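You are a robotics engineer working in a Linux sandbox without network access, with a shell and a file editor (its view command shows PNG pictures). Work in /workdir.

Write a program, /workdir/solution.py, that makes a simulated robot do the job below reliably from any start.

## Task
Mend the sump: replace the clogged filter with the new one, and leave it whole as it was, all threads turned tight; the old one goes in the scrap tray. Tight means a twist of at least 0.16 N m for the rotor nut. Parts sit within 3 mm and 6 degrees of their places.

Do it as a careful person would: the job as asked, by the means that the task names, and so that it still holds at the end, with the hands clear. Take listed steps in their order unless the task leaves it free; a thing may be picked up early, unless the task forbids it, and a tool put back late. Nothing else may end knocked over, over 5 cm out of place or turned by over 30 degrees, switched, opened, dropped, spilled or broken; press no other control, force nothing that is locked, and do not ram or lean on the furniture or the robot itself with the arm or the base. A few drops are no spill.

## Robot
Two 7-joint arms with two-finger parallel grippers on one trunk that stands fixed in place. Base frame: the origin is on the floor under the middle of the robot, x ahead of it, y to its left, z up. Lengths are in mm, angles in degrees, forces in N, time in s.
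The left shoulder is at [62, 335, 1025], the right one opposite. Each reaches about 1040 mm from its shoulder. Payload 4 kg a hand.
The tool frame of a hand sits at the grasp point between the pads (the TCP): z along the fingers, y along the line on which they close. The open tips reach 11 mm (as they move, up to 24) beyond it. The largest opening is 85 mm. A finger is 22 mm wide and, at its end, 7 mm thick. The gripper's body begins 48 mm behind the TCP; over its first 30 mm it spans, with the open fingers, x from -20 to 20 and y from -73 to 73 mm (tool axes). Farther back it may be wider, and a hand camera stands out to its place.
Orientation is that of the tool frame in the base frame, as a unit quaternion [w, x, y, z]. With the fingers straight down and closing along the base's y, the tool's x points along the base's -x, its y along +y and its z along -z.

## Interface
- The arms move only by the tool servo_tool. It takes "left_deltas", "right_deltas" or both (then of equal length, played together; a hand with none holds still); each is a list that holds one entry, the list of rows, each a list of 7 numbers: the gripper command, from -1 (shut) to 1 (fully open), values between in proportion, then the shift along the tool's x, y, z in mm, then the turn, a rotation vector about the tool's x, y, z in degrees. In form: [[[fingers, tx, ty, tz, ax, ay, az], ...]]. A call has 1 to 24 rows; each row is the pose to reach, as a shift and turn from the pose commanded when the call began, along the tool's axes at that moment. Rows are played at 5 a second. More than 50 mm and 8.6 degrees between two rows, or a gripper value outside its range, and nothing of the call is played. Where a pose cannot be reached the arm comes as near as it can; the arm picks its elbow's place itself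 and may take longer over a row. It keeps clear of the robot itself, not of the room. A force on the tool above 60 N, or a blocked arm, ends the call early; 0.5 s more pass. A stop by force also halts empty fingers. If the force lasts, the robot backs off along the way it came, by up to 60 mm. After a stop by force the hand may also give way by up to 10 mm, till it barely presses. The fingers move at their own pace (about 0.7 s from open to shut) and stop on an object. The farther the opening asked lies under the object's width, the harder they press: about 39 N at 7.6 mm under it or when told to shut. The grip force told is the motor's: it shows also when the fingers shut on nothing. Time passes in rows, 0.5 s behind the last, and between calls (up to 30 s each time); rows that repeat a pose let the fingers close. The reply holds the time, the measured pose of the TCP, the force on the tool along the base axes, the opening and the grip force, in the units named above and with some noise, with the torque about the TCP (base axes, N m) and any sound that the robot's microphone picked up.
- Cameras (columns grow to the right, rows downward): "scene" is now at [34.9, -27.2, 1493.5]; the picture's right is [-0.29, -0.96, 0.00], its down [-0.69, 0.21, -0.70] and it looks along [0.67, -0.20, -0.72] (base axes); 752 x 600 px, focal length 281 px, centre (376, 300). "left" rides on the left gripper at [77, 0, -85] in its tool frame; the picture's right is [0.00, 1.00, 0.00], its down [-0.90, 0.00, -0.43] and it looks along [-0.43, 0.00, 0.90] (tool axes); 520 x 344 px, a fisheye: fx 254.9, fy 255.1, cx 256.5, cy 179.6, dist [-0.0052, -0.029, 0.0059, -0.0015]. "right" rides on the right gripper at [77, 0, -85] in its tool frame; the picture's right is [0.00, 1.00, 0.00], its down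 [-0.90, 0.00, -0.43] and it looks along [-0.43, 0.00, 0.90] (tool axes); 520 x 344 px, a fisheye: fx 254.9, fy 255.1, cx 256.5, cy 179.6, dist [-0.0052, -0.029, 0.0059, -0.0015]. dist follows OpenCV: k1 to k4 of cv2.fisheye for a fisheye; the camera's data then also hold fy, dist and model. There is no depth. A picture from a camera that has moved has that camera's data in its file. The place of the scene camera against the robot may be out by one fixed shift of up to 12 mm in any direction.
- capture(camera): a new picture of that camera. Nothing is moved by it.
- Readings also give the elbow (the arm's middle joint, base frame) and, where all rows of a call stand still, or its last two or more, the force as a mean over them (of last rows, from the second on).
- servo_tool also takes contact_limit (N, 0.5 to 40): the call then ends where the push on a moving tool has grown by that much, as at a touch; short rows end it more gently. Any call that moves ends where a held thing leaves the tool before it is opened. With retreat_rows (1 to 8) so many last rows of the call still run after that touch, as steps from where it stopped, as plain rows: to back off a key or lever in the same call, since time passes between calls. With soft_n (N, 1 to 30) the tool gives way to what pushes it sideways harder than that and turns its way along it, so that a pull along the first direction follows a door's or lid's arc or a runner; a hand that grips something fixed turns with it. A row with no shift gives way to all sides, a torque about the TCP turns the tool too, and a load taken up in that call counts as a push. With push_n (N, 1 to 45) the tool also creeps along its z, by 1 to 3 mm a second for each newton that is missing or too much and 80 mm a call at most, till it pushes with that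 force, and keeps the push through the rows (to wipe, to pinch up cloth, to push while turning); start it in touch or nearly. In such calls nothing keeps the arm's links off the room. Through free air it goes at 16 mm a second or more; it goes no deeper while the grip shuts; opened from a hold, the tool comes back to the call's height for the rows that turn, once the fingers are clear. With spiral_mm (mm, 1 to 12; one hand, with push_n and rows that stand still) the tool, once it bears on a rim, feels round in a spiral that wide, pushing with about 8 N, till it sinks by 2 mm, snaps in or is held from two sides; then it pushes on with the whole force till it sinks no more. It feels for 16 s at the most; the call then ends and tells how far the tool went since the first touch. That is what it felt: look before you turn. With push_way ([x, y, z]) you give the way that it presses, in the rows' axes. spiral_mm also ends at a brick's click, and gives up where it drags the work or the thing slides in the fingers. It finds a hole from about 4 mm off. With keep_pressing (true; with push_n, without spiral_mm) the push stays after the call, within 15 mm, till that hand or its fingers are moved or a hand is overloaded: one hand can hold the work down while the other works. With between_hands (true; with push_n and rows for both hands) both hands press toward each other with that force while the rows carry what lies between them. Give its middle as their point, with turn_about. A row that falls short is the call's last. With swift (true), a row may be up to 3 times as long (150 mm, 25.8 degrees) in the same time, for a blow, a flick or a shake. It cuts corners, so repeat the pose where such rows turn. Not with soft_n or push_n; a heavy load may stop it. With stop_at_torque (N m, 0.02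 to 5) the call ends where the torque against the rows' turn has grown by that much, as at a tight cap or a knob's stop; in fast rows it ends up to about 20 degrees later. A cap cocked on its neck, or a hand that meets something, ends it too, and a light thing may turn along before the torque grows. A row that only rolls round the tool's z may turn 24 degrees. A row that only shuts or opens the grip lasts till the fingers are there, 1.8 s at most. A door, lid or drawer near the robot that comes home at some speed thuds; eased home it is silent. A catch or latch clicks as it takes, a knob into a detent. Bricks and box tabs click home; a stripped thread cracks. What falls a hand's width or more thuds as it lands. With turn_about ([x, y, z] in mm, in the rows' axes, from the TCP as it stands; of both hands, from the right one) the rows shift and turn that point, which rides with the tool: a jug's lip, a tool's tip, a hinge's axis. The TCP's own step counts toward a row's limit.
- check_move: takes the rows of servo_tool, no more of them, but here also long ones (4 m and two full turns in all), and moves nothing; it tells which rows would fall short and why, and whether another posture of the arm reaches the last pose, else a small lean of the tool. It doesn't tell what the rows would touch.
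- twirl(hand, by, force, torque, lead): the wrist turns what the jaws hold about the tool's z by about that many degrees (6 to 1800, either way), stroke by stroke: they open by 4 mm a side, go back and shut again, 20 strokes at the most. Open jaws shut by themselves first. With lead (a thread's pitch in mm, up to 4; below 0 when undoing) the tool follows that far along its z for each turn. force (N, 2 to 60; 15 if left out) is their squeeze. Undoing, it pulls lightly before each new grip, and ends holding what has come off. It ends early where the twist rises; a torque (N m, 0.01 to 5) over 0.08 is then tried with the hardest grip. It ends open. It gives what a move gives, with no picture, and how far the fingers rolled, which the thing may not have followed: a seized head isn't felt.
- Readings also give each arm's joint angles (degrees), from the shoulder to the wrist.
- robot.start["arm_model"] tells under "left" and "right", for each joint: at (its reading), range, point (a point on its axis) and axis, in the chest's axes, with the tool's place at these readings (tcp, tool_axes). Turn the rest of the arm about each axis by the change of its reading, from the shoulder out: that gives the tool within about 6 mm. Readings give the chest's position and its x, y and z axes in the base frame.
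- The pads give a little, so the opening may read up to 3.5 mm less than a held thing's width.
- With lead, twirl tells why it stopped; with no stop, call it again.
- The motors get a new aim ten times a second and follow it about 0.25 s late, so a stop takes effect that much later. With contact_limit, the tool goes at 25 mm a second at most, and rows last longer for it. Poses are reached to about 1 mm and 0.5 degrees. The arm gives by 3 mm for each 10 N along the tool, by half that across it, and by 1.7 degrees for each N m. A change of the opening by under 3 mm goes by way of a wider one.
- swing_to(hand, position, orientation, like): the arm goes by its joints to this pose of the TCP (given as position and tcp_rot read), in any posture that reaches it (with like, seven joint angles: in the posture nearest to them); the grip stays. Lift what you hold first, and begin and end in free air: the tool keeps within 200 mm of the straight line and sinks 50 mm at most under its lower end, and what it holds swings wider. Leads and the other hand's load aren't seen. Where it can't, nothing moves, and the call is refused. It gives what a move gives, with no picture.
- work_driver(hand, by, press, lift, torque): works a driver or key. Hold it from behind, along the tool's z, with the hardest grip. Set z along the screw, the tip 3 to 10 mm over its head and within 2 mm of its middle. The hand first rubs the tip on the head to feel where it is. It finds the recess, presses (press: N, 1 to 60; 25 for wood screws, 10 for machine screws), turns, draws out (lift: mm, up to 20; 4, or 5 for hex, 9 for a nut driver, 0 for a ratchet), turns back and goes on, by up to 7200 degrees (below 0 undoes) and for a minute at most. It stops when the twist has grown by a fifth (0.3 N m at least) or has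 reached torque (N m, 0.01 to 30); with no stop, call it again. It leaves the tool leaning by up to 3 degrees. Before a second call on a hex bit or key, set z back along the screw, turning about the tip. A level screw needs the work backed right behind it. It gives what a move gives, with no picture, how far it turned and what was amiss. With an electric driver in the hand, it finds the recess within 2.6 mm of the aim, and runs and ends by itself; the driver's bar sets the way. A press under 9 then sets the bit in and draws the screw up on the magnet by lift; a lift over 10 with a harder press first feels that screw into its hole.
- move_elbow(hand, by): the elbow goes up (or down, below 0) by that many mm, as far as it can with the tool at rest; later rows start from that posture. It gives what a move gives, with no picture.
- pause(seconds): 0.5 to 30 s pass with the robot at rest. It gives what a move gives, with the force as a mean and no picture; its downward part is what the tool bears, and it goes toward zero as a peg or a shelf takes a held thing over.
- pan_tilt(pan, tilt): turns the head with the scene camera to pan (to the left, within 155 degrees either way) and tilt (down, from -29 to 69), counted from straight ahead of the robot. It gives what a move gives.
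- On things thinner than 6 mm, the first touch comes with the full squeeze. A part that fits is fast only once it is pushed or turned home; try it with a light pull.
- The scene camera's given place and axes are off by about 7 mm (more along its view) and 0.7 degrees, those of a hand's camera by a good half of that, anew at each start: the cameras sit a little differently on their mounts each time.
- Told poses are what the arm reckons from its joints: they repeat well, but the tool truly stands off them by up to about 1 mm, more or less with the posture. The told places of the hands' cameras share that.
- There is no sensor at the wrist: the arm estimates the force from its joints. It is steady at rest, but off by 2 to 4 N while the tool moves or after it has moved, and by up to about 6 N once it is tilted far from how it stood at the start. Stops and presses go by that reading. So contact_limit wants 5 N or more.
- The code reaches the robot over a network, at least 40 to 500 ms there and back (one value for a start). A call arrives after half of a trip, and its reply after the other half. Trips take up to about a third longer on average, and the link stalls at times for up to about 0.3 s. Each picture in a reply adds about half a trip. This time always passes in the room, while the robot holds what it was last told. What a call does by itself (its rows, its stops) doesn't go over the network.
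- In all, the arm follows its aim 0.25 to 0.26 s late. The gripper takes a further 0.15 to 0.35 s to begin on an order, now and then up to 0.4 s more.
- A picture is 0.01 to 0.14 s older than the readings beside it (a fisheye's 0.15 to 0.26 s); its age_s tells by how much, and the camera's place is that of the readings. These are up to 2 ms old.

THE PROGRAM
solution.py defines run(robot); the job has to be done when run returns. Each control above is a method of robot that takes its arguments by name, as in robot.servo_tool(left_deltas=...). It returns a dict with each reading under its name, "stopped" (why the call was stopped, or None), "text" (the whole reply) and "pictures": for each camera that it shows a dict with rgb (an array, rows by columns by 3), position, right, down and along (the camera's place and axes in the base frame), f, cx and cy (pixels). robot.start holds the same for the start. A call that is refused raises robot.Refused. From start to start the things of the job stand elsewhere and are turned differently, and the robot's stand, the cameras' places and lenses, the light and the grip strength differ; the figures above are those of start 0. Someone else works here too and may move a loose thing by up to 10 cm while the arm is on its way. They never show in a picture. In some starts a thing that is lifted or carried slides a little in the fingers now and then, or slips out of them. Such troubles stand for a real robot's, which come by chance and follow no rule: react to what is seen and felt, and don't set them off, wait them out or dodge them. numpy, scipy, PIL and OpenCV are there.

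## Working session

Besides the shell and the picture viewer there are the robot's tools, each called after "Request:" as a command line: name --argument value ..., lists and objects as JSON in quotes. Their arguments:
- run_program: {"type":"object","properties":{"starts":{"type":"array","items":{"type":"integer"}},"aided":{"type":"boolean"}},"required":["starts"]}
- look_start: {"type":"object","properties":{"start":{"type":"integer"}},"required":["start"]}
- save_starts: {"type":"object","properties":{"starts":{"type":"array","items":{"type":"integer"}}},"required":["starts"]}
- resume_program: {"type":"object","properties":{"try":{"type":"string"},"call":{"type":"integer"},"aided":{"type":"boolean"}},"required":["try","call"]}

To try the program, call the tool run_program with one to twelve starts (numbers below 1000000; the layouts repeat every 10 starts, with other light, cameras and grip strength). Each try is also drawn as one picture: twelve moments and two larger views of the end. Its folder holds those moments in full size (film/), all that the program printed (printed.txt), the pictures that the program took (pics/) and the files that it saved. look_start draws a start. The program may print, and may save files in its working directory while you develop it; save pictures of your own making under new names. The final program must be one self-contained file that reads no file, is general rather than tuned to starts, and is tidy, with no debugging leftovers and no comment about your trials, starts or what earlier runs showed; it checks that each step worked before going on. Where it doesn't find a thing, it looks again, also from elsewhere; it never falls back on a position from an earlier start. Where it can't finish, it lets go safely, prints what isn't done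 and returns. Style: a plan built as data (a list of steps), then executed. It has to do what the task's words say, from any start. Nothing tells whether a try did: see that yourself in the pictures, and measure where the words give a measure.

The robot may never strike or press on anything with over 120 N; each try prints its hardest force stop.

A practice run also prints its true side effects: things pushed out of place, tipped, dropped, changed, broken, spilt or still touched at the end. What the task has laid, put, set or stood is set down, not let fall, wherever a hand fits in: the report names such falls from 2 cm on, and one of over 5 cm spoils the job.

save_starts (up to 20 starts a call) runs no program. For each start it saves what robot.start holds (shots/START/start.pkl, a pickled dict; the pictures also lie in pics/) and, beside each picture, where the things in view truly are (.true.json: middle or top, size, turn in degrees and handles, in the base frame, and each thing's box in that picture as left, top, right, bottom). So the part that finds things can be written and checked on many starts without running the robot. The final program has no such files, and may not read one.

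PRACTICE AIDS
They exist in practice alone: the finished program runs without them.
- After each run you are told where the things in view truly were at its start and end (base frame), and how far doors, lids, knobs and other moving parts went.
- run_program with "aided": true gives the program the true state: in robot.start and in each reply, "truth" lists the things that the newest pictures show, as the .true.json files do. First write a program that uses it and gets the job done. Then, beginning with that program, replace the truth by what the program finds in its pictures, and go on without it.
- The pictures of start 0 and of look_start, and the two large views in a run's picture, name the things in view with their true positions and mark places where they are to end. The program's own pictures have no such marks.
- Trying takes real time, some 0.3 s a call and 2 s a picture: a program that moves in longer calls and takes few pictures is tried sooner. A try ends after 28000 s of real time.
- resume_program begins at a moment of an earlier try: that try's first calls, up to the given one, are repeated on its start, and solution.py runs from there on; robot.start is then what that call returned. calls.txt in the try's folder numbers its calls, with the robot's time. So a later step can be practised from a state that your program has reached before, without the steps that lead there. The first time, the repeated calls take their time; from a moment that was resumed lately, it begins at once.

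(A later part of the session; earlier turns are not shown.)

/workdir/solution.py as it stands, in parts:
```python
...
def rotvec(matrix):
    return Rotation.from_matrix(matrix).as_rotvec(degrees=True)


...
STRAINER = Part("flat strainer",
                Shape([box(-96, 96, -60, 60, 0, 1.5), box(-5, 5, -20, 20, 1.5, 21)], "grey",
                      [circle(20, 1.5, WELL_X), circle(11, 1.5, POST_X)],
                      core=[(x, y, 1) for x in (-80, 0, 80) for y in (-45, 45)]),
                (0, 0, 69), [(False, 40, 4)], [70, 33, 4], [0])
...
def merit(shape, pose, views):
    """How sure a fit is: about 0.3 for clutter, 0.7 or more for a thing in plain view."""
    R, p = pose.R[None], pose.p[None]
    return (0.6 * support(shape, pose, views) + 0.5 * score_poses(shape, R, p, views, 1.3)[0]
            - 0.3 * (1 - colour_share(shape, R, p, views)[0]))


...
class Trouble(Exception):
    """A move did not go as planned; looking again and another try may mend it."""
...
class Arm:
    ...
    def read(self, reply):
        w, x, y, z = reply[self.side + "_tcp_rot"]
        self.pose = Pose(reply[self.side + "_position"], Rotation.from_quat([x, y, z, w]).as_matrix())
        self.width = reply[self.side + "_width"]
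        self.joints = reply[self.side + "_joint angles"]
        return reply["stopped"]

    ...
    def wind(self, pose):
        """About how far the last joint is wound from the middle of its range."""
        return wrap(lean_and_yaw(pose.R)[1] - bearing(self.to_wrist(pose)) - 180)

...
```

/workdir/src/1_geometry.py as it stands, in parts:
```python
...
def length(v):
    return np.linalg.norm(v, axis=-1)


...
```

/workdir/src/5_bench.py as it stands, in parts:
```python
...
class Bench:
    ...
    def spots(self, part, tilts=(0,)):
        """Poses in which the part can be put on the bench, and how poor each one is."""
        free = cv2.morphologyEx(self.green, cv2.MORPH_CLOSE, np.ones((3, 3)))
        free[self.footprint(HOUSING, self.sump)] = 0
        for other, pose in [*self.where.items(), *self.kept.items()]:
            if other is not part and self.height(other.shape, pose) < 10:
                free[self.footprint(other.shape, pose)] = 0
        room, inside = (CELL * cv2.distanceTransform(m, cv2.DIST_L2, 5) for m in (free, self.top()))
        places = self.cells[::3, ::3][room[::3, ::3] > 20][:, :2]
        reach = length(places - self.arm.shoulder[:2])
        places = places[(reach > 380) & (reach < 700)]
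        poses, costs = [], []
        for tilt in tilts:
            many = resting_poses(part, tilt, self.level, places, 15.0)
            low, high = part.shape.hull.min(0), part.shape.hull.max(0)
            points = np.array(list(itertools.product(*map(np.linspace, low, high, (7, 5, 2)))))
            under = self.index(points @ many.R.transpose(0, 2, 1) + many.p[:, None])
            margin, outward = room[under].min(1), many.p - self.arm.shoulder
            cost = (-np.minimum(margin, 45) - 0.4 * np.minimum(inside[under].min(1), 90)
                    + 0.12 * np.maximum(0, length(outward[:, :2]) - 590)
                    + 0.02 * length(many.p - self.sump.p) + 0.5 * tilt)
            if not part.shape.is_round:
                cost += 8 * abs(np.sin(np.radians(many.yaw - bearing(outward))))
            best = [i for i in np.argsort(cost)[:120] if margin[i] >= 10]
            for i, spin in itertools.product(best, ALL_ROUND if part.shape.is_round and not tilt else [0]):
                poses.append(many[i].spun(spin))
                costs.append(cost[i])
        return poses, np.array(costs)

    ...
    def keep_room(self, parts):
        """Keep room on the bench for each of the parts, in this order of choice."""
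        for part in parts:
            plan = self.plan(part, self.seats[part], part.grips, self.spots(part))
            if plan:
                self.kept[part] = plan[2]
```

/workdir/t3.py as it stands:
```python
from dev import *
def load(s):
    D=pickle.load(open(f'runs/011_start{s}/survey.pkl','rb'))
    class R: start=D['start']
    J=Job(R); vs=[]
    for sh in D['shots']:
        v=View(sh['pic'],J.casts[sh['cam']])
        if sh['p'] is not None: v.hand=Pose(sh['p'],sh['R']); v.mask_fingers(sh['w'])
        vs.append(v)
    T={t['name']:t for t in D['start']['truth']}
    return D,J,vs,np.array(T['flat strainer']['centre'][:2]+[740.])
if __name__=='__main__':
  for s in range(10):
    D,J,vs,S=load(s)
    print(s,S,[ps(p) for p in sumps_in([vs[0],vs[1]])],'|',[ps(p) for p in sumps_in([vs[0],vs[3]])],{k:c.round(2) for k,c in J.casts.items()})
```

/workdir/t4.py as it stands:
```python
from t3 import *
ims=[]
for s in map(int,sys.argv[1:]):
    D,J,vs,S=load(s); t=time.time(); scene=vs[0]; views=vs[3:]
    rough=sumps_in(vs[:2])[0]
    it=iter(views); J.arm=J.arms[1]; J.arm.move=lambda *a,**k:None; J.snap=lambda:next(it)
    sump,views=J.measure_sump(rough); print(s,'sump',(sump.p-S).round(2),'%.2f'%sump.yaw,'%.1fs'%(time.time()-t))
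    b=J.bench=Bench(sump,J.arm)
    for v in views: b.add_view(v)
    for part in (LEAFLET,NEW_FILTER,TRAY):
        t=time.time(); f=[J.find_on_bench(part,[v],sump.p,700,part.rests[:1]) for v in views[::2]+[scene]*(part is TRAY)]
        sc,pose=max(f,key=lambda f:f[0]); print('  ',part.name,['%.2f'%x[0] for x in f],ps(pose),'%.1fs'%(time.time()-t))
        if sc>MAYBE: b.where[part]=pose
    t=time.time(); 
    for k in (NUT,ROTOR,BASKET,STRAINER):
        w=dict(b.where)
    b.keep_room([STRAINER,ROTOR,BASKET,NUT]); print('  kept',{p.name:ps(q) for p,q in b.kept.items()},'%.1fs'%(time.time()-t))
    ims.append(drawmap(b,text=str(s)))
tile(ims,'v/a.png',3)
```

View /workdir/v/a.png

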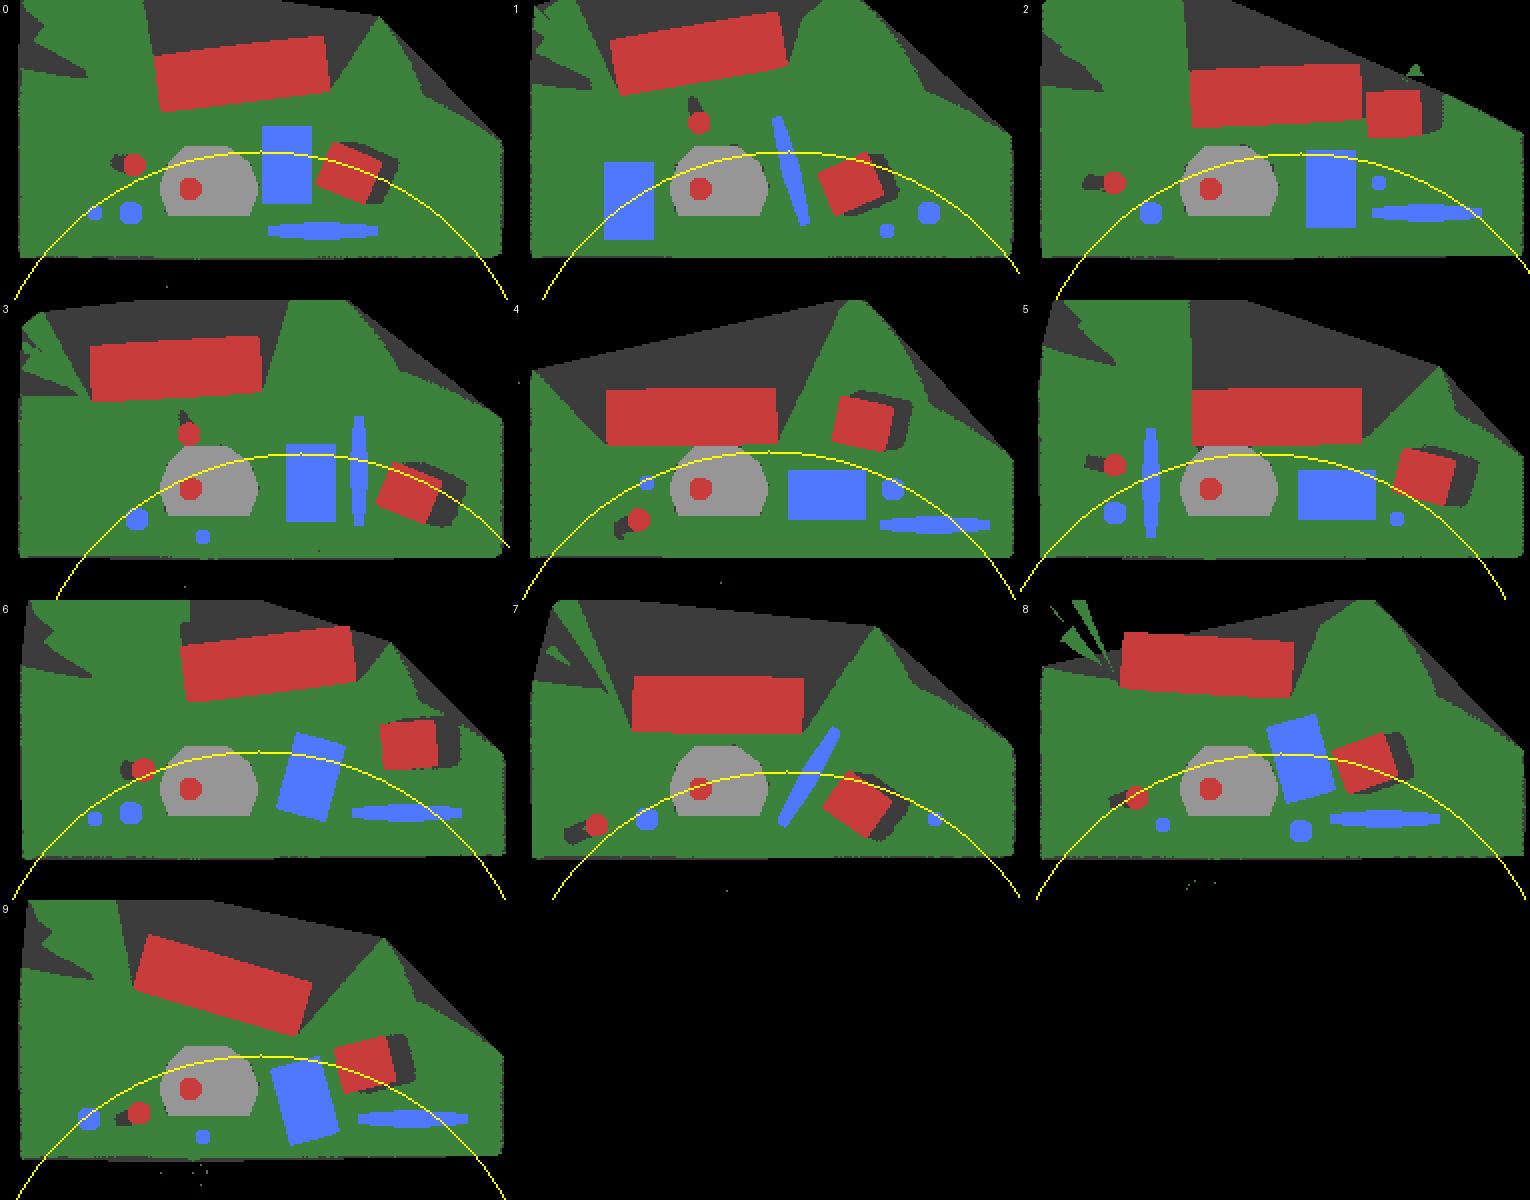

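```bash
cd /workdir && df -h . | tail -1; ls runs/011_start1 runs/011_start1/pics; cat runs/011_start1/calls.txt | head -8 | cut -c1-200; python3 - <<'E'
b=open('/workdir/src/5_bench.py').read()
b=b.replace("(reach < 700)]","(reach < 780)]")
b=b.replace("cost = (-np.minimum(margin, 45) - 0.4","cost = (-np.minimum(margin, 35) - 0.4")
b=b.replace("""                    + 0.12 * np.maximum(0, length(outward[:, :2]) - 590)
""","""                    + 0.12 * np.maximum(0, reach - 590) + 0.2 * np.maximum(0, reach - 680)
""")
b=b.replace("""            margin, outward = room[under].min(1), many.p - self.arm.shoulder
""","""            margin, outward = room[under].min(1), many.p - self.arm.shoulder
            reach = length(outward[:, :2])
""")
b=b.replace("cost += 8 * abs(","cost += 12 * abs(")
b=b.replace("""            best = [i for i in np.argsort(cost)[:120] if margin[i] >= 10]
""","""            best = np.argsort(cost)
            best = best[margin[best] >= 10][:80 if part.shape.is_round else 800]
""")
b=b.replace("""        for part in parts:
            plan = self.plan(part, self.seats[part], part.grips, self.spots(part))
            if plan:
                self.kept[part] = plan[2]
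""","""        built_in = {part: self.where.pop(part) for part in parts}
        for part in parts:
            plan = self.plan(part, self.seats[part], part.grips, self.spots(part))
            if plan:
                self.kept[part] = plan[2]
        self.where.update(built_in)
""")
open('/workdir/src/5_bench.py','w').write(b)
E
cat > devtail.py <<'E'


# ======== development logging
import pickle as _pk, time as _tm, traceback as _tb
_LOG=open('log.txt','w'); _VIEWS=[]; _ST={'t':0,'n':0,'truth':None,'pic':0}
def _log(*a):
    print('%3d %6.1f'%(_ST['n'],_ST['t']),*a,file=_LOG,flush=True)
def _ps(p): return 'None' if p is None else '%s y%.1f t%.1f'%(p.p.round(1),p.yaw,p.tilt)
def _tr(part):
    n={'new filter':'filter'}.get(part.name,part.name)
    for t in _ST['truth'] or []:
        if t['name']==n and 'centre' in t: return 'TRUE %s y%s t%s z%s'%(t['centre'],t['yaw'],t['tilt'],t['foot_top_z'][0])
    return ''
class _Robot:
    def __init__(s,r): s.r=r; s.start=r.start; s.Refused=r.Refused
    def __getattr__(s,k):
        f=getattr(s.r,k)
        def g(**a):
            try: r=f(**a)
            except s.Refused as e: _log('REFUSED',k,e); raise
            _ST['n']+=1; _ST['t']=r.get('time_s',_ST['t'])
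            if k=='capture': _ST['truth']=r.get('truth'); _ST['pic']=r['pictures'][a['camera']]; _ST['cam']=a['camera']
            else:
                o={x:(y if not isinstance(y,list) else '') for x,y in a.items() if not x.endswith('deltas')}
                rows=a.get('right_deltas') or a.get('left_deltas')
                extra=[l for l in r['text'].split('\n') if l.split(':')[0] not in r and l.strip()]
                snd={x:r[x] for x in r if 'sound' in x or 'heard' in x}
                _log('   .',k,len(rows[0]) if rows else '',o or '',r['right_position'],'F',r['right_force'],'w',r['right_width'],'q',[round(q) for q in r['right_joint angles']],*(['STOP:',r['stopped']] if r['stopped'] else []),snd or '',' | '.join(extra)[:300])
                new={x:r[x] for x in r if x not in s.start and x not in snd}
                if new: _log('     +',new)
            return r
        return g
def _wrap(cls,name,after):
    f=getattr(cls,name)
    def g(self,*a,**k):
        t=_tm.process_time(); r=f(self,*a,**k); after(self,a,r,_tm.process_time()-t); return r
    setattr(cls,name,g)
def _snap(j,a,v,dt):
    b=j.bench; T=lambda p:(p.p,p.R)
    pic=dict(_ST['pic']); pic['rgb']=cv2.imencode('.png',np.asarray(pic['rgb']))[1]
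    _pk.dump(dict(pic=pic,cast=j.casts[_ST['cam']],hand=T(v.hand),camera=T(v.camera),w=(a[0] if a else j.arm).width,held=j.held and j.held.name,
        grip=j.held and T(j.grip.pose),where=b and {p.name:T(q) for p,q in b.where.items()},sump=b and T(b.sump),truth=_ST['truth']),open('v%03d.pkl'%_ST['n'],'wb'))
_wrap(Scout,'snap',_snap)
_wrap(Scout,'measure_sump',lambda j,a,r,dt:_log('SUMP',_ps(r[0]),j.correction.p.round(1),_tr(STRAINER)))
_wrap(Scout,'recognise',lambda j,a,r,dt:_log('SEE',a[0].name,'%.2f'%r[0],_ps(r[1]),_tr(a[0]),'%.1fs'%dt))
_wrap(Job,'choose_grip',lambda j,a,r,dt:_log('PLAN',a[0].name,r[0],'lean',r[1][0].lean,'open',r[1][1],'wind %.0f'%j.arm.wind(j.bench.where[a[0]]@r[1][0].pose),'->',_ps(r[1][2]),'wind %.0f'%j.arm.wind(r[1][2]@r[1][0].pose),'%.1fs'%dt))
_fih=find_in_hand
def find_in_hand(part,expected,pads,view):
    p=_fih(part,expected,pads,view); H=view.hand.R
    _log('INHAND',part.name,'%.2f'%merit(part.shape,p,[view]),'d',((p.p-expected.p)@H).round(1),'rot',(rotvec(p.R@expected.R.T)@H).round(1),_ps(p),_tr(part)); return p
_wrap(Job,'put',lambda j,a,r,dt:_log('PUT',a[0],r))
_ins=Job.insert
def _insert(j,target):
    _log('INSERT',j.held.name,_ps(target),'hand',(target@j.grip.pose).p.round(1)); _ins(j,target)
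Job.insert=_insert
_ti=Trouble.__init__
def _tinit(s,*a): _log('TROUBLE',*a); _ti(s,*a)
Trouble.__init__=_tinit
_run=run
def run(robot):
    try: _run(_Robot(robot))
    except Exception: _log(_tb.format_exc()); raise
    _log('END')
E
cat > mk.sh <<'E'
#!/bin/sh
cd /workdir; cat src/[1-9]_*.py > solution.py; [ "$1" = final ] || cat devtail.py "$@" >> solution.py; python3 -m py_compile solution.py && rm -rf __pycache__; wc -l solution.py
E
chmod +x mk.sh; ./mk.sh; python3 t4.py 7 0 8 | grep kept
```

```text
/dev/vda        252G  1.7G   80G   3% /
runs/011_start1:
calls.txt
film
film.png
pics
printed.txt
solution.py
survey.pkl

runs/011_start1/pics:
000_left.json
000_left.png
000_right.json
000_right.png
000_scene.json
000_scene.png
004_scene.json
004_scene.png
005_right.json
005_right.png
006_left.json
006_left.png
008_right.json
008_right.png
012_right.json
012_right.png
015_right.json
015_right.png
019_right.json
019_right.png
022_right.json
022_right.png
026_right.json
026_right.png
030_right.json
030_right.png
1 2.4 s servo_tool
2 10.2 s swing_to
3 10.4 s capture
4 10.6 s capture
5 10.9 s capture
6 13.8 s servo_tool
7 14.0 s capture
8 15.2 s pause
1497 solution.py
  kept {'flat strainer': '[ 718.8 -349.9  740.1] yaw 180.0 tilt 0.0', 'spray rotor': '[613.8 -19.9 740.1] yaw -90.0 tilt 0.0', 'blue basket': '[ 598.8 -214.9  740.1] yaw -90.0 tilt 0.0', 'rotor nut': '[ 643.8 -679.9  740.1] yaw -135.0 tilt 0.0'} 0.6s
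  kept {'flat strainer': '[ 682.8 -399.2  739.5] yaw 180.0 tilt 0.0', 'spray rotor': '[ 577.8 -639.2  739.5] yaw 90.0 tilt 0.0', 'blue basket': '[607.8 -24.2 739.5] yaw -75.0 tilt 0.0', 'rotor nut': '[607.8  50.8 739.5] yaw -75.0 tilt 0.0'} 0.6s
  kept {'flat strainer': '[ 697.9 -399.4  739.5] yaw -165.0 tilt 0.0', 'spray rotor': '[ 592.9 -654.4  739.5] yaw 90.0 tilt 0.0', 'blue basket': '[577.9 -39.4 739.5] yaw -75.0 tilt 0.0', 'rotor nut': '[ 547.9 -204.4  739.5] yaw -90.0 tilt 0.0'} 0.6s
```

Request:
run_program --starts '[0,2,7]' --aided true

```text
start 0: the program ran to its end; ended at 80 s after 38 calls; force stops 0; side effects: none; picture: runs/012_start0/film.png
truly, at the start (base frame, mm): filter middle [727.0, -19.0, 771.0], turned 126.0 degrees; flat strainer middle [668.0, -205.0, 819.0], turned -90.0 degrees; blue basket middle [668.0, -160.0, 802.0], turned -90.0 degrees; spray rotor middle [668.0, -250.0, 853.0], turned -90.0 degrees; rotor nut middle [668.0, -250.0, 874.0], turned -90.0 degrees; scrap tray top [709.0, -558.0, 744.0], turned -113.0 degrees
truly, at the end (base frame, mm): filter middle [727.0, -19.0, 771.0], turned 126.0 degrees; flat strainer middle [668.0, -205.0, 819.0], turned -90.0 degrees; blue basket middle [668.0, -160.0, 802.0], turned -90.0 degrees; spray rotor middle [668.0, -250.0, 853.0], turned -90.0 degrees; rotor nut middle [668.0, -250.0, 874.0], turned -90.0 degrees; scrap tray top [709.0, -558.0, 744.0], turned -113.0 degrees
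rotor nut: it cannot be gripped where it lies
rotor nut: it cannot be gripped where it lies
rotor nut: it cannot be gripped where it lies
rotor nut: it cannot be gripped where it lies
rotor nut: it cannot be gripped where it lies
rotor nut: it cannot be gripped where it lies
rotor nut: it cannot be gripped where it lies
Stopped: the rotor nut could not be put on the bench. Not done: unscrew the rotor nut; lift off the spray rotor; take out the basket; lift off the strainer; put the clogged filter in the scrap tray; put the new filter in; put the strainer back; put the basket back; put the spray rotor back; screw the rotor nut on tight.

start 2: the program ran to its end; ended at 665 s after 212 calls; force stops 0; side effects: none; picture: runs/012_start2/film.png
truly, at the start (base frame, mm): filter middle [682.0, 130.0, 771.0], turned 28.0 degrees; flat strainer middle [668.0, -155.0, 819.0], turned -90.0 degrees; blue basket middle [668.0, -110.0, 802.0], turned -90.0 degrees; spray rotor middle [668.0, -200.0, 853.0], turned -90.0 degrees; rotor nut middle [668.0, -200.0, 874.0], turned -90.0 degrees; scrap tray top [857.0, -569.0, 744.0], turned -89.0 degrees
truly, at the end (base frame, mm): filter middle [682.0, 130.0, 771.0], turned 28.0 degrees; flat strainer middle [668.0, -155.0, 819.0], turned -90.0 degrees; blue basket middle [608.0, 25.0, 770.0], turned -80.0 degrees; spray rotor middle [667.0, -604.0, 751.0], turned 120.0 degrees; rotor nut middle [595.0, -636.0, 748.0], turned -143.0 degrees; clogged filter middle [668.0, -110.0, 777.0], turned -90.0 degrees; scrap tray top [857.0, -569.0, 744.0], turned -89.0 degrees
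flat strainer: it is no longer where it was seen
clogged filter: the clogged filter is not to be seen
clogged filter: the clogged filter is not to be seen
clogged filter: the clogged filter is not to be seen
clogged filter: the clogged filter is not to be seen
clogged filter: the clogged filter is not to be seen
clogged filter: the clogged filter is not to be seen
clogged filter: the clogged filter is not to be seen
Stopped: the clogged filter could not be put in the scrap tray. Not done: put the clogged filter in the scrap tray; put the new filter in; put the strainer back; put the basket back; put the spray rotor back; screw the rotor nut on tight.

start 7: the program ran to its end; ended at 1187 s after 345 calls; force stops 0; side effects: none; picture: runs/012_start7/film.png
truly, at the start (base frame, mm): filter middle [627.0, 149.0, 771.0], turned -123.0 degrees; flat strainer middle [718.0, -155.0, 819.0], turned -90.0 degrees; blue basket middle [718.0, -110.0, 802.0], turned -90.0 degrees; spray rotor middle [718.0, -200.0, 853.0], turned -90.0 degrees; rotor nut middle [718.0, -200.0, 874.0], turned -90.0 degrees; scrap tray top [680.0, -504.0, 744.0], turned -125.0 degrees
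truly, at the end (base frame, mm): filter middle [719.0, -109.0, 777.0], turned -120.0 degrees; flat strainer middle [718.0, -155.0, 819.0], turned -90.0 degrees; blue basket middle [660.0, -665.0, 770.0], turned -138.0 degrees; spray rotor middle [657.0, 21.0, 751.0], turned -120.0 degrees; rotor nut middle [600.0, -139.0, 748.0], turned -97.0 degrees; clogged filter middle [683.0, -505.0, 775.0], turned -158.0 degrees; scrap tray top [681.0, -504.0, 744.0], turned -125.0 degrees
new filter: it does not go in
new filter: it does not go in
flat strainer: it does not go in
flat strainer: it is no longer where it was seen
flat strainer: it is no longer where it was seen
flat strainer: it is no longer where it was seen
flat strainer: it is no longer where it was seen
flat strainer: it is no longer where it was seen
Stopped: the flat strainer could not be put in the sump. Not done: put the strainer back; put the basket back; put the spray rotor back; screw the rotor nut on tight.
```

```bash
cd /workdir; grep -v '    \. ' runs/012_start0/log.txt | cut -c1-220 | head -12; echo; grep -v '    \. ' runs/012_start2/log.txt | cut -c1-200 | head -50
```

```text
  5   19.9      + {"right joints allow a turn about the tool's z of": [180.0, -190.0]}
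  7   23.8      + {"right joints allow a turn about the tool's z of": [100.0, -290.0]}
  9   25.8      + {"right joints allow a turn about the tool's z of": [140.0, -320.0]}
 11   29.5      + {"right joints allow a turn about the tool's z of": [230.0, -230.0]}
 13   33.2      + {"right joints allow a turn about the tool's z of": [320.0, -140.0]}
 15   35.2      + {"right joints allow a turn about the tool's z of": [280.0, -110.0]}
 17   38.9      + {"right joints allow a turn about the tool's z of": [190.0, -200.0]}
 18   38.9 SUMP [ 667.8 -204.5  739.5] y-89.7 t0.0 [-5.2  0.3 -6.3] TRUE [668.0, -205.0, 819.0] y-90.0 t0 z809.0
 19   55.4      + {"right joints allow a turn about the tool's z of": [180.0, -190.0]}
 20   56.6      + {"right joints allow a turn about the tool's z of": [190.0, -190.0]}
 21   56.6 SEE new filter 0.98 [727.2 -18.8 739.7] y4.2 t0.0 TRUE [727.0, -19.0, 771.0] y126.0 t0 z740.0 0.1s
 22   61.8      + {"right joints allow a turn about the tool's z of": [180.0, -180.0]}

  5   19.9      + {"right joints allow a turn about the tool's z of": [180.0, -190.0]}
  7   23.8      + {"right joints allow a turn about the tool's z of": [100.0, -280.0]}
  9   25.8      + {"right joints allow a turn about the tool's z of": [130.0, -320.0]}
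 11   29.6      + {"right joints allow a turn about the tool's z of": [220.0, -230.0]}
 13   33.2      + {"right joints allow a turn about the tool's z of": [310.0, -140.0]}
 15   35.3      + {"right joints allow a turn about the tool's z of": [270.0, -100.0]}
 17   39.0      + {"right joints allow a turn about the tool's z of": [180.0, -200.0]}
 18   39.0 SUMP [ 667.6 -154.9  739.4] y-89.6 t0.0 [3.3 0.6 7.3] TRUE [668.0, -155.0, 819.0] y-90.0 t0 z809.0
 19   53.9      + {"right joints allow a turn about the tool's z of": [180.0, -190.0]}
 20   53.9 SEE new filter 1.06 [682.  130.  739.7] y-2.9 t0.0 TRUE [682.0, 130.0, 771.0] y28.0 t0 z740.0 0.1s
 21   59.9      + {"right joints allow a turn about the tool's z of": [180.0, -190.0]}
 22   60.8      + {"right joints allow a turn about the tool's z of": [180.0, -190.0]}
 23   60.8 SEE scrap tray 1.00 [ 858.1 -569.5  739.4] y-89.1 t0.0 TRUE [857.0, -569.0, 757.0] y-89.0 t0 z740.0 0.2s
 24   65.5      + {"right joints allow a turn about the tool's z of": [180.0, -190.0]}
 25   65.5 SEE rotor nut 0.97 [ 668.4 -199.6  864.4] y-89.6 t0.0 TRUE [668.0, -200.0, 874.0] y-90.0 t0 z865.0 0.0s
 25   65.5 PLAN rotor nut on the bench lean 0 open 48 wind 0 -> [ 592.6 -634.9  739.4] y-30.0 t0.0 wind -1 0.0s
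 26   67.2      + {"right joints allow a turn about the tool's z of": [180.0, -200.0]}
 27   67.2 SEE rotor nut 1.00 [ 667.4 -199.4  864.4] y12.4 t0.0 TRUE [668.0, -200.0, 874.0] y-90.0 t0 z865.0 0.0s
 28   68.7      + {"right joints allow a turn about the tool's z of": [180.0, -200.0]}
 29   69.7      + {"right joints allow a turn about the tool's z of": [190.0, -200.0]}
 30   72.1      + {"right joints allow a turn about the tool's z of": [190.0, -200.0]}
 31   73.1      + {"right joints allow a turn about the tool's z of": [190.0, -200.0]}
 32   74.2      + {"right joints allow a turn about the tool's z of": [190.0, -200.0]}
 33   75.9      + {'left_mean force': [-1.06, -1.83, 2.35], 'right_mean force': [0.75, -0.77, -0.43], "right joints allow a turn about the tool's z of": [190.0, -200.0]}
 34  146.7      + {'left_mean force': [0.76, -1.64, 0.59], 'right_mean force': [-0.29, -0.16, -1.74], 'fingers rolled': -720.0, 'strokes': 6}
 35  218.8      + {'left_mean force': [0.49, -0.28, -0.79], 'right_mean force': [0.21, 0.44, -1.11], 'fingers rolled': -720.0, 'strokes': 5}
 36  291.4      + {'left_mean force': [-0.05, -0.85, 0.14], 'right_mean force': [0.14, -0.42, -1.74], 'fingers rolled': -720.0, 'strokes': 5}
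 37  310.4      + {'fingers rolled': -180.0, 'strokes': 2}
 38  311.6      + {"right joints allow a turn about the tool's z of": [360.0, -20.0]}
 39  317.2      + {"right joints allow a turn about the tool's z of": [250.0, -160.0]}
 40  319.6      + {"right joints allow a turn about the tool's z of": [210.0, -200.0]}
 41  319.6 INHAND rotor nut 1.00 d [-1.3  0.   2. ] rot [ 0.  -0.7 -0. ] [ 590.5 -633.9  813.9] y-30.0 t0.6 TRUE [592.0, -636.0, 824.0] y-143.0 t0 z816.0
 42  321.0      + {"right joints allow a turn about the tool's z of": [210.0, -200.0]}
 43  321.0 INHAND rotor nut 1.00 d [-0.2  0.   0.2] rot [-0.  -0.2  0. ] [ 592.7 -634.1  816.1] y-29.9 t0.4 TRUE [594.0, -636.0, 827.0] y-143.0 t1 z818.0
 44  325.3      + {"right joints allow a turn about the tool's z of": [210.0, -200.0]}
 45  327.7      + {"right joints allow a turn about the tool's z of": [210.0, -210.0]}
 46  329.6      + {'left_mean force': [0.65, -2.2, 1.43], 'right_mean force': [0.23, 0.54, -0.38], "right joints allow a turn about the tool's z of": [210.0, -200.0]}
 47  331.7      + {"right joints allow a turn about the tool's z of": [210.0, -200.0]}
 48  331.7 SEE rotor nut 1.02 [ 594.  -634.9  739.4] y-29.9 t0.0 TRUE [595.0, -636.0, 748.0] y-143.0 t0 z740.0 0.2s
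 48  331.7 PUT on the bench True
 49  336.8      + {"right joints allow a turn about the tool's z of": [190.0, -190.0]}
 50  336.8 SEE spray rotor 0.73 [ 667.5 -200.   841.4] y-89.9 t0.0 TRUE [668.0, -200.0, 853.0] y-90.0 t0 z842.0 0.0s
 50  336.8 PLAN spray rotor on the bench lean 0 open 58 wind 78 -> [ 667.6 -604.9  739.4] y120.0 t0.0 wind -36 0.2s
 51  340.5      + {"right joints allow a turn about the tool's z of": [280.0, -120.0]}
 52  340.5 SEE spray rotor 0.68 [ 667.5 -199.4  841.5] y-89.4 t0.0 TRUE [668.0, -200.0, 853.0] y-90.0 t0 z842.0 5.3s
 53  347.2      + {"right joints allow a turn about the tool's z of": [280.0, -120.0]}
 54  349.7      + {"right joints allow a turn about the tool's z of": [280.0, -120.0]}
 55  350.7      + {"right joints allow a turn about the tool's z of": [280.0, -120.0]}
 56  351.7      + {"right joints allow a turn about the tool's z of": [280.0, -120.0]}
 57  352.7      + {"right joints allow a turn about the tool's z of": [280.0, -120.0]}
```

```bash
cd /workdir && grep -v '    \. ' runs/012_start7/log.txt | grep -v '     + ' | cut -c1-190 | head -120
```

```text
 18   39.4 SUMP [ 718.9 -154.8  739.8] y-89.9 t0.0 [ 1.  -1.9  5.3] TRUE [718.0, -155.0, 819.0] y-90.0 t0 z809.0
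 20   54.5 SEE new filter 0.92 [628.5 149.5 740.1] y3.8 t0.0 TRUE [627.0, 149.0, 771.0] y-123.0 t0 z740.0 0.2s
 22   60.4 SEE scrap tray 0.91 [ 682.6 -504.5  739.8] y55.7 t0.0 TRUE [680.0, -504.0, 757.0] y-125.0 t0 z740.0 0.2s
 24   64.8 SEE rotor nut 0.99 [ 719.4 -199.7  864.8] y-89.9 t0.0 TRUE [718.0, -200.0, 874.0] y-90.0 t0 z865.0 0.0s
 24   64.8 PLAN rotor nut on the bench lean 0 open 48 wind 0 -> [ 598.9 -139.8  739.8] y15.0 t0.0 wind -4 0.1s
 26   66.7 SEE rotor nut 0.97 [ 718.7 -200.1  864.8] y11.0 t0.0 TRUE [718.0, -200.0, 874.0] y-90.0 t0 z865.0 0.0s
 41  319.2 INHAND rotor nut 0.90 d [-2.4  0.1  1.3] rot [ 0.  -1.6 -0. ] [ 596.4 -139.8  815.2] y14.9 t1.5 TRUE [598.0, -140.0, 825.0] y-97.0 t0 z817.0
 43  320.9 INHAND rotor nut 0.92 d [-0.5  0.1  0.5] rot [ 0.  -0.7  0. ] [ 598.1 -139.7  816.9] y14.9 t0.9 TRUE [600.0, -140.0, 827.0] y-97.0 t2 z818.0
 48  331.1 SEE rotor nut 0.93 [ 601.3 -139.   739.8] y15.0 t0.0 TRUE [600.0, -139.0, 748.0] y-97.0 t0 z740.0 0.1s
 48  331.1 PUT on the bench True
 50  334.4 SEE spray rotor 0.66 [ 718.8 -199.5  841.9] y-89.9 t0.0 TRUE [718.0, -200.0, 853.0] y-90.0 t0 z842.0 2.9s
 50  334.4 PLAN spray rotor on the bench lean 0 open 58 wind 79 -> [658.9  25.2 739.8] y-120.0 t0.0 wind 29 0.1s
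 52  341.0 SEE spray rotor 0.63 [ 718.5 -199.4  841.9] y-89.7 t0.0 TRUE [718.0, -200.0, 853.0] y-90.0 t0 z842.0 6.3s
 63  365.5 INHAND spray rotor 0.70 d [ 2.7  0.1 -3.8] rot [0.1 1.5 0.7] [660.   28.  819.5] y-121.0 t1.4 TRUE [658.0, 25.0, 827.0] y-121.0 t1 z815.0
 65  367.1 INHAND spray rotor 0.72 d [-0.1  0.1  0.3] rot [ 0.   0.2 -0.1] [658.8  25.6 816.7] y-119.9 t0.7 TRUE [657.0, 22.0, 825.0] y-120.0 t1 z811.0
 70  376.9 SEE spray rotor 0.79 [658.3  22.  740. ] y-120.2 t0.0 TRUE [657.0, 21.0, 751.0] y-120.0 t0 z740.0 0.2s
 70  376.9 PUT on the bench True
 72  380.6 SEE blue basket 0.99 [ 718.2 -109.3  771.8] y-89.9 t0.0 TRUE [718.0, -110.0, 802.0] y-90.0 t0 z772.0 0.0s
 72  380.6 PLAN blue basket on the bench lean 0 open 42 wind 0 -> [ 658.9 -664.8  739.8] y-30.0 t0.0 wind -0 0.2s
 74  382.9 SEE blue basket 0.95 [ 717.9 -109.8  771.9] y18.4 t0.0 TRUE [718.0, -110.0, 802.0] y-90.0 t0 z772.0 0.0s
 86  406.3 INHAND blue basket 0.81 d [-1.4  0.   0.7] rot [-0. -2.  0.] [ 657.9 -663.5  815.5] y-29.9 t1.7 TRUE [660.0, -665.0, 847.0] y-138.0 t0 z816.0
 88  408.0 INHAND blue basket 0.79 d [0.  0.  0.1] rot [-0.   0.1 -0. ] [ 659.  -664.6  816.7] y-30.4 t0.2 TRUE [660.0, -666.0, 848.0] y-139.0 t2 z817.0
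 93  418.6 SEE blue basket 0.91 [ 659.7 -664.6  740. ] y-29.8 t0.0 TRUE [660.0, -665.0, 770.0] y-138.0 t0 z740.0 0.1s
 93  418.6 PUT on the bench True
 95  423.6 SEE flat strainer 0.61 [ 919.2 -180.4  739.8] y89.9 t0.0 TRUE [718.0, -155.0, 819.0] y-90.0 t0 z809.0 2.8s
 97  429.7 SEE flat strainer 0.38 [1179.4 -135.3  739.8] y-13.8 t0.0 TRUE [718.0, -155.0, 819.0] y-90.0 t0 z809.0 5.3s
 99  440.5 SEE flat strainer 0.67 [ 718.6 -154.6  808.9] y-89.8 t0.0 TRUE [718.0, -155.0, 819.0] y-90.0 t0 z809.0 4.2s
 99  440.5 PLAN flat strainer on the bench lean 0 open 56 wind 75 -> [ 718.9 -349.8  739.8] y180.0 t0.0 wind 2 0.1s
101  446.6 SEE flat strainer 0.50 [ 718.7 -154.4  809. ] y-89.9 t0.0 TRUE [718.0, -155.0, 819.0] y-90.0 t0 z809.0 4.7s
110  469.8 INHAND flat strainer 0.72 d [-0.3  0.1 -2.6] rot [-0.1  0.6 -0.3] [ 718.2 -349.5  819.5] y-179.8 t0.7 TRUE [718.0, -350.0, 828.0] y180.0 t0 z817.0
112  471.4 INHAND flat strainer 0.72 d [-0.1  0.1 -0.1] rot [-0.   0.1 -0. ] [ 718.9 -349.8  817. ] y179.8 t0.3 TRUE [719.0, -350.0, 825.0] y179.0 t1 z814.0
117  481.2 SEE flat strainer 0.66 [ 718.6 -349.5  740.2] y179.1 t0.0 TRUE [718.0, -349.0, 750.0] y179.0 t0 z740.0 0.9s
117  481.2 PUT on the bench True
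119  486.6 SEE clogged filter 1.03 [ 718.9 -109.8  745.9] y-89.9 t0.0 TRUE [718.0, -110.0, 777.0] y-90.0 t0 z746.0 0.0s
119  486.6 PLAN clogged filter in the scrap tray lean 0 open 68 wind 30 -> [ 682.6 -504.5  743.8] y-49.3 t0.0 wind -3 0.1s
121  488.8 SEE clogged filter 0.97 [ 718.6 -109.5  746. ] y18.3 t0.0 TRUE [718.0, -110.0, 777.0] y-90.0 t0 z746.0 0.0s
131  511.2 INHAND clogged filter 0.78 d [-0.8  0.1 -0.7] rot [-0.  -0.6 -0. ] [ 682.8 -503.5  816.8] y-49.3 t0.5 TRUE [683.0, -504.0, 847.0] y-158.0 t0 z816.0
131  511.2 SEE scrap tray 0.89 [ 683.  -505.6  739.8] y55.5 t0.0 TRUE [680.0, -504.0, 757.0] y-125.0 t0 z740.0 0.1s
136  522.1 SEE clogged filter 0.87 [ 683.  -504.8  744.2] y-49.3 t0.0 TRUE [683.0, -505.0, 775.0] y-158.0 t0 z744.0 0.4s
136  522.1 PUT in the scrap tray True
138  528.3 SEE new filter 0.93 [629.  149.9 740.1] y3.8 t0.0 TRUE [627.0, 149.0, 771.0] y-123.0 t0 z740.0 0.2s
138  528.3 PLAN new filter in the sump lean 8 open 68 wind 0 -> [ 718.8 -109.8  745.8] y45.1 t0.0 wind 29 0.1s
140  530.1 SEE new filter 0.88 [628.3 150.  740.2] y40.2 t0.0 TRUE [627.0, 149.0, 771.0] y-123.0 t0 z740.0 0.1s
151  550.0 INHAND new filter 0.76 d [ 1.4  0.2 -2.3] rot [-0.   0.5  0. ] [ 719.2 -107.8  799.6] y45.0 t0.5 TRUE [718.0, -109.0, 828.0] y-119.0 t0 z797.0
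153  551.6 INHAND new filter 0.79 d [ 0.3  0.1 -0.1] rot [ 0.   0.1 -0. ] [ 718.9 -110.1  797.8] y45.5 t0.1 TRUE [718.0, -111.0, 826.0] y-118.0 t1 z795.0
153  551.6 INSERT new filter [ 718.8 -109.8  745.8] y45.1 t0.0 hand [ 717.1 -111.2  812.1]
164  613.8 TROUBLE it does not go in
167  620.4 INHAND new filter 0.80 d [-1.6  0.   0. ] rot [ 0.  -0.7  0. ] [ 597.3 -214.1  816.3] y15.0 t0.5 TRUE [596.0, -215.0, 846.0] y-151.0 t1 z814.0
169  622.0 INHAND new filter 0.80 d [-0.6  0.1  0.4] rot [ 0.  -0.3  0. ] [ 598.7 -215.5  817. ] y15.0 t0.5 TRUE [598.0, -216.0, 847.0] y-151.0 t0 z816.0
174  631.7 SEE new filter 0.89 [ 598.4 -214.7  740.2] y15.2 t0.0 TRUE [598.0, -215.0, 771.0] y-151.0 t0 z740.0 0.2s
174  631.7 PUT on the bench True
176  633.6 SEE new filter 0.90 [ 598.  -214.5  740. ] y15.2 t0.0 TRUE [598.0, -215.0, 771.0] y-151.0 t0 z740.0 0.2s
176  633.6 PLAN new filter in the sump lean 0 open 68 wind 0 -> [ 718.8 -109.8  745.8] y45.1 t0.0 wind 27 0.1s
178  635.5 SEE new filter 0.87 [ 598.2 -214.7  740.2] y11.9 t0.0 TRUE [598.0, -215.0, 771.0] y-151.0 t0 z740.0 0.2s
188  653.6 INHAND new filter 0.72 d [ 1.4  0.2 -1.7] rot [-0.   0.3 -0. ] [ 719.4 -107.2  799.6] y45.2 t0.5 TRUE [718.0, -109.0, 829.0] y-118.0 t0 z798.0
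190  655.3 INHAND new filter 0.77 d [ 0.5  0.1 -0.3] rot [ 0.   0.2 -0. ] [ 719.9 -109.2  798.2] y45.2 t0.5 TRUE [718.0, -111.0, 827.0] y-118.0 t0 z796.0
190  655.3 INSERT new filter [ 718.8 -109.8  745.8] y45.1 t0.0 hand [ 717.8 -110.4  812.4]
201  709.1 TROUBLE it does not go in
204  715.8 INHAND new filter 0.75 d [-1.5  0.   0.3] rot [ 0.  -1.5  0. ] [ 596.8 -213.9  816.6] y15.1 t1.5 TRUE [597.0, -215.0, 846.0] y-151.0 t1 z815.0
206  717.4 INHAND new filter 0.77 d [-0.6  0.1  0.4] rot [ 0.  -0.3 -0. ] [ 598.7 -215.8  816.2] y15.1 t0.5 TRUE [598.0, -216.0, 846.0] y-151.0 t0 z815.0
211  727.2 SEE new filter 0.88 [ 598.3 -214.9  740.1] y15.1 t0.0 TRUE [598.0, -215.0, 771.0] y-152.0 t0 z740.0 0.1s
211  727.2 PUT on the bench True
213  728.9 SEE new filter 0.90 [ 598.6 -215.   739.9] y15.1 t0.0 TRUE [598.0, -215.0, 771.0] y-152.0 t0 z740.0 0.1s
213  728.9 PLAN new filter in the sump lean 0 open 68 wind 0 -> [ 718.8 -109.8  745.8] y45.1 t0.0 wind 27 0.1s
215  730.7 SEE new filter 0.89 [ 598.4 -214.9  740.1] y11.8 t0.0 TRUE [598.0, -215.0, 771.0] y-152.0 t0 z740.0 0.2s
223  746.6 INHAND new filter 0.71 d [ 1.8  0.2 -1.3] rot [-0.   0.6  0. ] [ 719.8 -107.4  798.8] y45.1 t0.6 TRUE [719.0, -109.0, 828.0] y-118.0 t0 z797.0
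225  748.1 INHAND new filter 0.77 d [ 0.4  0.2 -0.4] rot [-0.  0.  0.] [ 719.4 -110.   798.5] y45.1 t0.4 TRUE [718.0, -111.0, 828.0] y-118.0 t1 z796.0
225  748.1 INSERT new filter [ 718.8 -109.8  745.8] y45.1 t0.0 hand [ 718.1 -110.2  812.3]
238  787.4 SEE new filter 0.79 [ 719.6 -109.3  746. ] y45.0 t0.0 TRUE [719.0, -109.0, 777.0] y-120.0 t0 z746.0 0.0s
238  787.4 PUT in the sump True
240  791.9 SEE flat strainer 0.79 [ 718.7 -348.7  740.1] y179.6 t0.0 TRUE [718.0, -349.0, 750.0] y179.0 t0 z740.0 0.2s
240  791.9 PLAN flat strainer in the sump lean 0 open 56 wind 2 -> [ 718.9 -154.8  808.8] y-89.9 t0.0 wind 75 0.0s
242  794.5 SEE flat strainer 0.66 [ 718.8 -349.8  740.2] y179.5 t0.0 TRUE [718.0, -349.0, 750.0] y179.0 t0 z740.0 0.9s
252  816.1 INHAND flat strainer 0.69 d [ 0.4  0.1 -1.8] rot [-0.  0. -0.] [ 717.6 -153.8  889. ] y-90.1 t0.2 TRUE [718.0, -154.0, 898.0] y-90.0 t0 z887.0
254  817.7 INHAND flat strainer 0.70 d [ 0.   0.1 -0.1] rot [-0.  -0.1  0. ] [ 719.2 -155.1  887.2] y-89.7 t0.1 TRUE [719.0, -156.0, 896.0] y-90.0 t0 z885.0
254  817.7 INSERT flat strainer [ 718.9 -154.8  808.8] y-89.9 t0.0 hand [ 718.8 -155.   833.3]
266  902.1 TROUBLE it does not go in
269  911.6 INHAND flat strainer 0.69 d [ 0.1  0.  -0.7] rot [-0.   0.5 -0.1] [ 718.7 -348.6  817.3] y-179.8 t0.9 TRUE [718.0, -349.0, 826.0] y180.0 t0 z815.0
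274  921.7 SEE flat strainer 0.68 [ 718.8 -350.3  740.3] y179.4 t0.0 TRUE [718.0, -350.0, 750.0] y179.0 t0 z740.0 1.4s
274  921.7 PUT on the bench True
276  925.4 SEE flat strainer 0.76 [ 718.6 -349.   740.1] y179.6 t0.0 TRUE [718.0, -350.0, 750.0] y179.0 t0 z740.0 0.2s
276  925.4 PLAN flat strainer in the sump lean 0 open 56 wind 2 -> [ 718.9 -154.8  808.8] y-89.9 t0.0 wind 75 0.0s
278  927.9 SEE flat strainer 0.62 [ 719.1 -350.4  740.1] y179.3 t0.0 TRUE [718.0, -350.0, 750.0] y179.0 t0 z740.0 1.5s
286  947.9 INHAND flat strainer 0.64 d [ 0.1  0.1 -1.6] rot [-0.  -0.1 -0.1] [ 718.3 -154.4  888. ] y-89.9 t0.3 TRUE [718.0, -155.0, 897.0] y-90.0 t0 z886.0
288  949.7 INHAND flat strainer 0.69 d [-0.1  0.1 -0.4] rot [-0.  -0.1 -0. ] [ 719.3 -154.4  887.4] y-89.9 t0.2 TRUE [719.0, -155.0, 896.0] y-90.0 t0 z885.0
288  949.7 INSERT flat strainer [ 718.9 -154.8  808.8] y-89.9 t0.0 hand [ 718.8 -154.6  833.7]
298  983.9 SEE flat strainer 0.47 [ 719.  -154.3  808.9] y-89.8 t0.0 TRUE [718.0, -155.0, 819.0] y-90.0 t0 z809.0 4.2s
298  983.9 PUT in the sump False
300  991.8 SEE flat strainer 0.67 [ 918.7 -166.3  739.8] y89.9 t0.0 TRUE [718.0, -155.0, 819.0] y-90.0 t0 z809.0 3.3s
302  998.3 SEE flat strainer 0.41 [1197.3 -116.1  739.8] y-46.4 t0.0 TRUE [718.0, -155.0, 819.0] y-90.0 t0 z809.0 7.2s
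304 1011.0 SEE flat strainer 0.59 [ 718.  -154.3  808.9] y-89.5 t0.0 TRUE [718.0, -155.0, 819.0] y-90.0 t0 z809.0 6.3s
306 1019.8 SEE flat strainer 0.62 [ 718.3 -154.4  808.9] y-89.7 t0.0 TRUE [718.0, -155.0, 819.0] y-90.0 t0 z809.0 5.2s
306 1019.8 PLAN flat strainer in the sump lean 0 open 56 wind 76 -> [ 718.9 -154.8  808.8] y-89.9 t0.0 wind 75 0.0s
308 1027.5 SEE flat strainer 0.45 [ 718.8 -154.3  809. ] y-89.8 t0.0 TRUE [718.0, -155.0, 819.0] y-90.0 t0 z809.0 5.3s
308 1027.5 TROUBLE it is no longer where it was seen
310 1036.5 SEE flat strainer 0.69 [ 919.2 -168.   739.8] y90.0 t0.0 TRUE [718.0, -155.0, 819.0] y-90.0 t0 z809.0 3.4s
312 1043.2 SEE flat strainer 0.33 [ 952.5 -320.5  739.8] y179.3 t0.0 TRUE [718.0, -155.0, 819.0] y-90.0 t0 z809.0 7.6s
314 1056.2 SEE flat strainer 0.59 [ 718.5 -154.5  808.9] y-89.5 t0.0 TRUE [718.0, -155.0, 819.0] y-90.0 t0 z809.0 5.6s
316 1064.3 SEE flat strainer 0.63 [ 718.1 -154.4  808.9] y-89.5 t0.0 TRUE [718.0, -155.0, 819.0] y-90.0 t0 z809.0 4.1s
316 1064.3 PLAN flat strainer in the sump lean 0 open 56 wind 76 -> [ 718.9 -154.8  808.8] y-89.9 t0.0 wind 75 0.0s
318 1070.8 SEE flat strainer 0.47 [ 718.8 -154.4  809. ] y-89.8 t0.0 TRUE [718.0, -155.0, 819.0] y-90.0 t0 z809.0 5.1s
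318 1070.8 TROUBLE it is no longer where it was seen
320 1079.6 SEE flat strainer 0.64 [ 919.  -167.3  739.8] y90.0 t0.0 TRUE [718.0, -155.0, 819.0] y-90.0 t0 z809.0 3.5s
322 1086.3 SEE flat strainer 0.39 [1198.6  -95.5  739.8] y-36.9 t0.0 TRUE [718.0, -155.0, 819.0] y-90.0 t0 z809.0 6.2s
324 1097.9 SEE flat strainer 0.59 [ 718.3 -154.6  808.9] y-89.5 t0.0 TRUE [718.0, -155.0, 819.0] y-90.0 t0 z809.0 3.8s
326 1104.2 SEE flat strainer 0.63 [ 717.9 -154.6  808.9] y-89.6 t0.0 TRUE [718.0, -155.0, 819.0] y-90.0 t0 z809.0 3.5s
326 1104.2 PLAN flat strainer in the sump lean 0 open 56 wind 76 -> [ 718.9 -154.8  808.8] y-89.9 t0.0 wind 75 0.0s
328 1110.1 SEE flat strainer 0.47 [ 719.  -154.2  808.9] y-89.7 t0.0 TRUE [718.0, -155.0, 819.0] y-90.0 t0 z809.0 4.1s
328 1110.1 TROUBLE it is no longer where it was seen
330 1117.8 SEE flat strainer 0.67 [ 918.9 -166.8  739.8] y90.0 t0.0 TRUE [718.0, -155.0, 819.0] y-90.0 t0 z809.0 3.1s
332 1124.2 SEE flat strainer 0.34 [ 952.5 -322.   739.8] y-179.9 t0.0 TRUE [718.0, -155.0, 819.0] y-90.0 t0 z809.0 5.6s
334 1135.3 SEE flat strainer 0.60 [ 718.3 -154.6  808.9] y-89.5 t0.0 TRUE [718.0, -155.0, 819.0] y-90.0 t0 z809.0 5.4s
334 1135.3 PLAN flat strainer in the sump lean 0 open 56 wind 76 -> [ 718.9 -154.8  808.8] y-89.9 t0.0 wind 75 0.0s
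336 1142.6 SEE flat strainer 0.48 [ 718.8 -154.2  808.9] y-89.6 t0.0 TRUE [718.0, -155.0, 819.0] y-90.0 t0 z809.0 4.5s
336 1142.6 TROUBLE it is no longer where it was seen
338 1150.7 SEE flat strainer 0.60 [ 918.9 -166.9  739.8] y89.9 t0.0 TRUE [718.0, -155.0, 819.0] y-90.0 t0 z809.0 3.2s
340 1157.2 SEE flat strainer 0.36 [879.4 143.6 739.8] y-97.1 t0.0 TRUE [718.0, -155.0, 819.0] y-90.0 t0 z809.0 7.7s
342 1170.3 SEE flat strainer 0.61 [ 718.4 -154.6  808.9] y-89.4 t0.0 TRUE [718.0, -155.0, 819.0] y-90.0 t0 z809.0 6.0s
342 1170.3 PLAN flat strainer in the sump lean 0 open 56 wind 76 -> [ 718.9 -154.8  808.8] y-89.9 t0.0 wind 75 0.0s
344 1178.2 SEE flat strainer 0.45 [ 718.8 -154.2  808.9] y-89.9 t0.0 TRUE [718.0, -155.0, 819.0] y-90.0 t0 z809.0 5.1s
```

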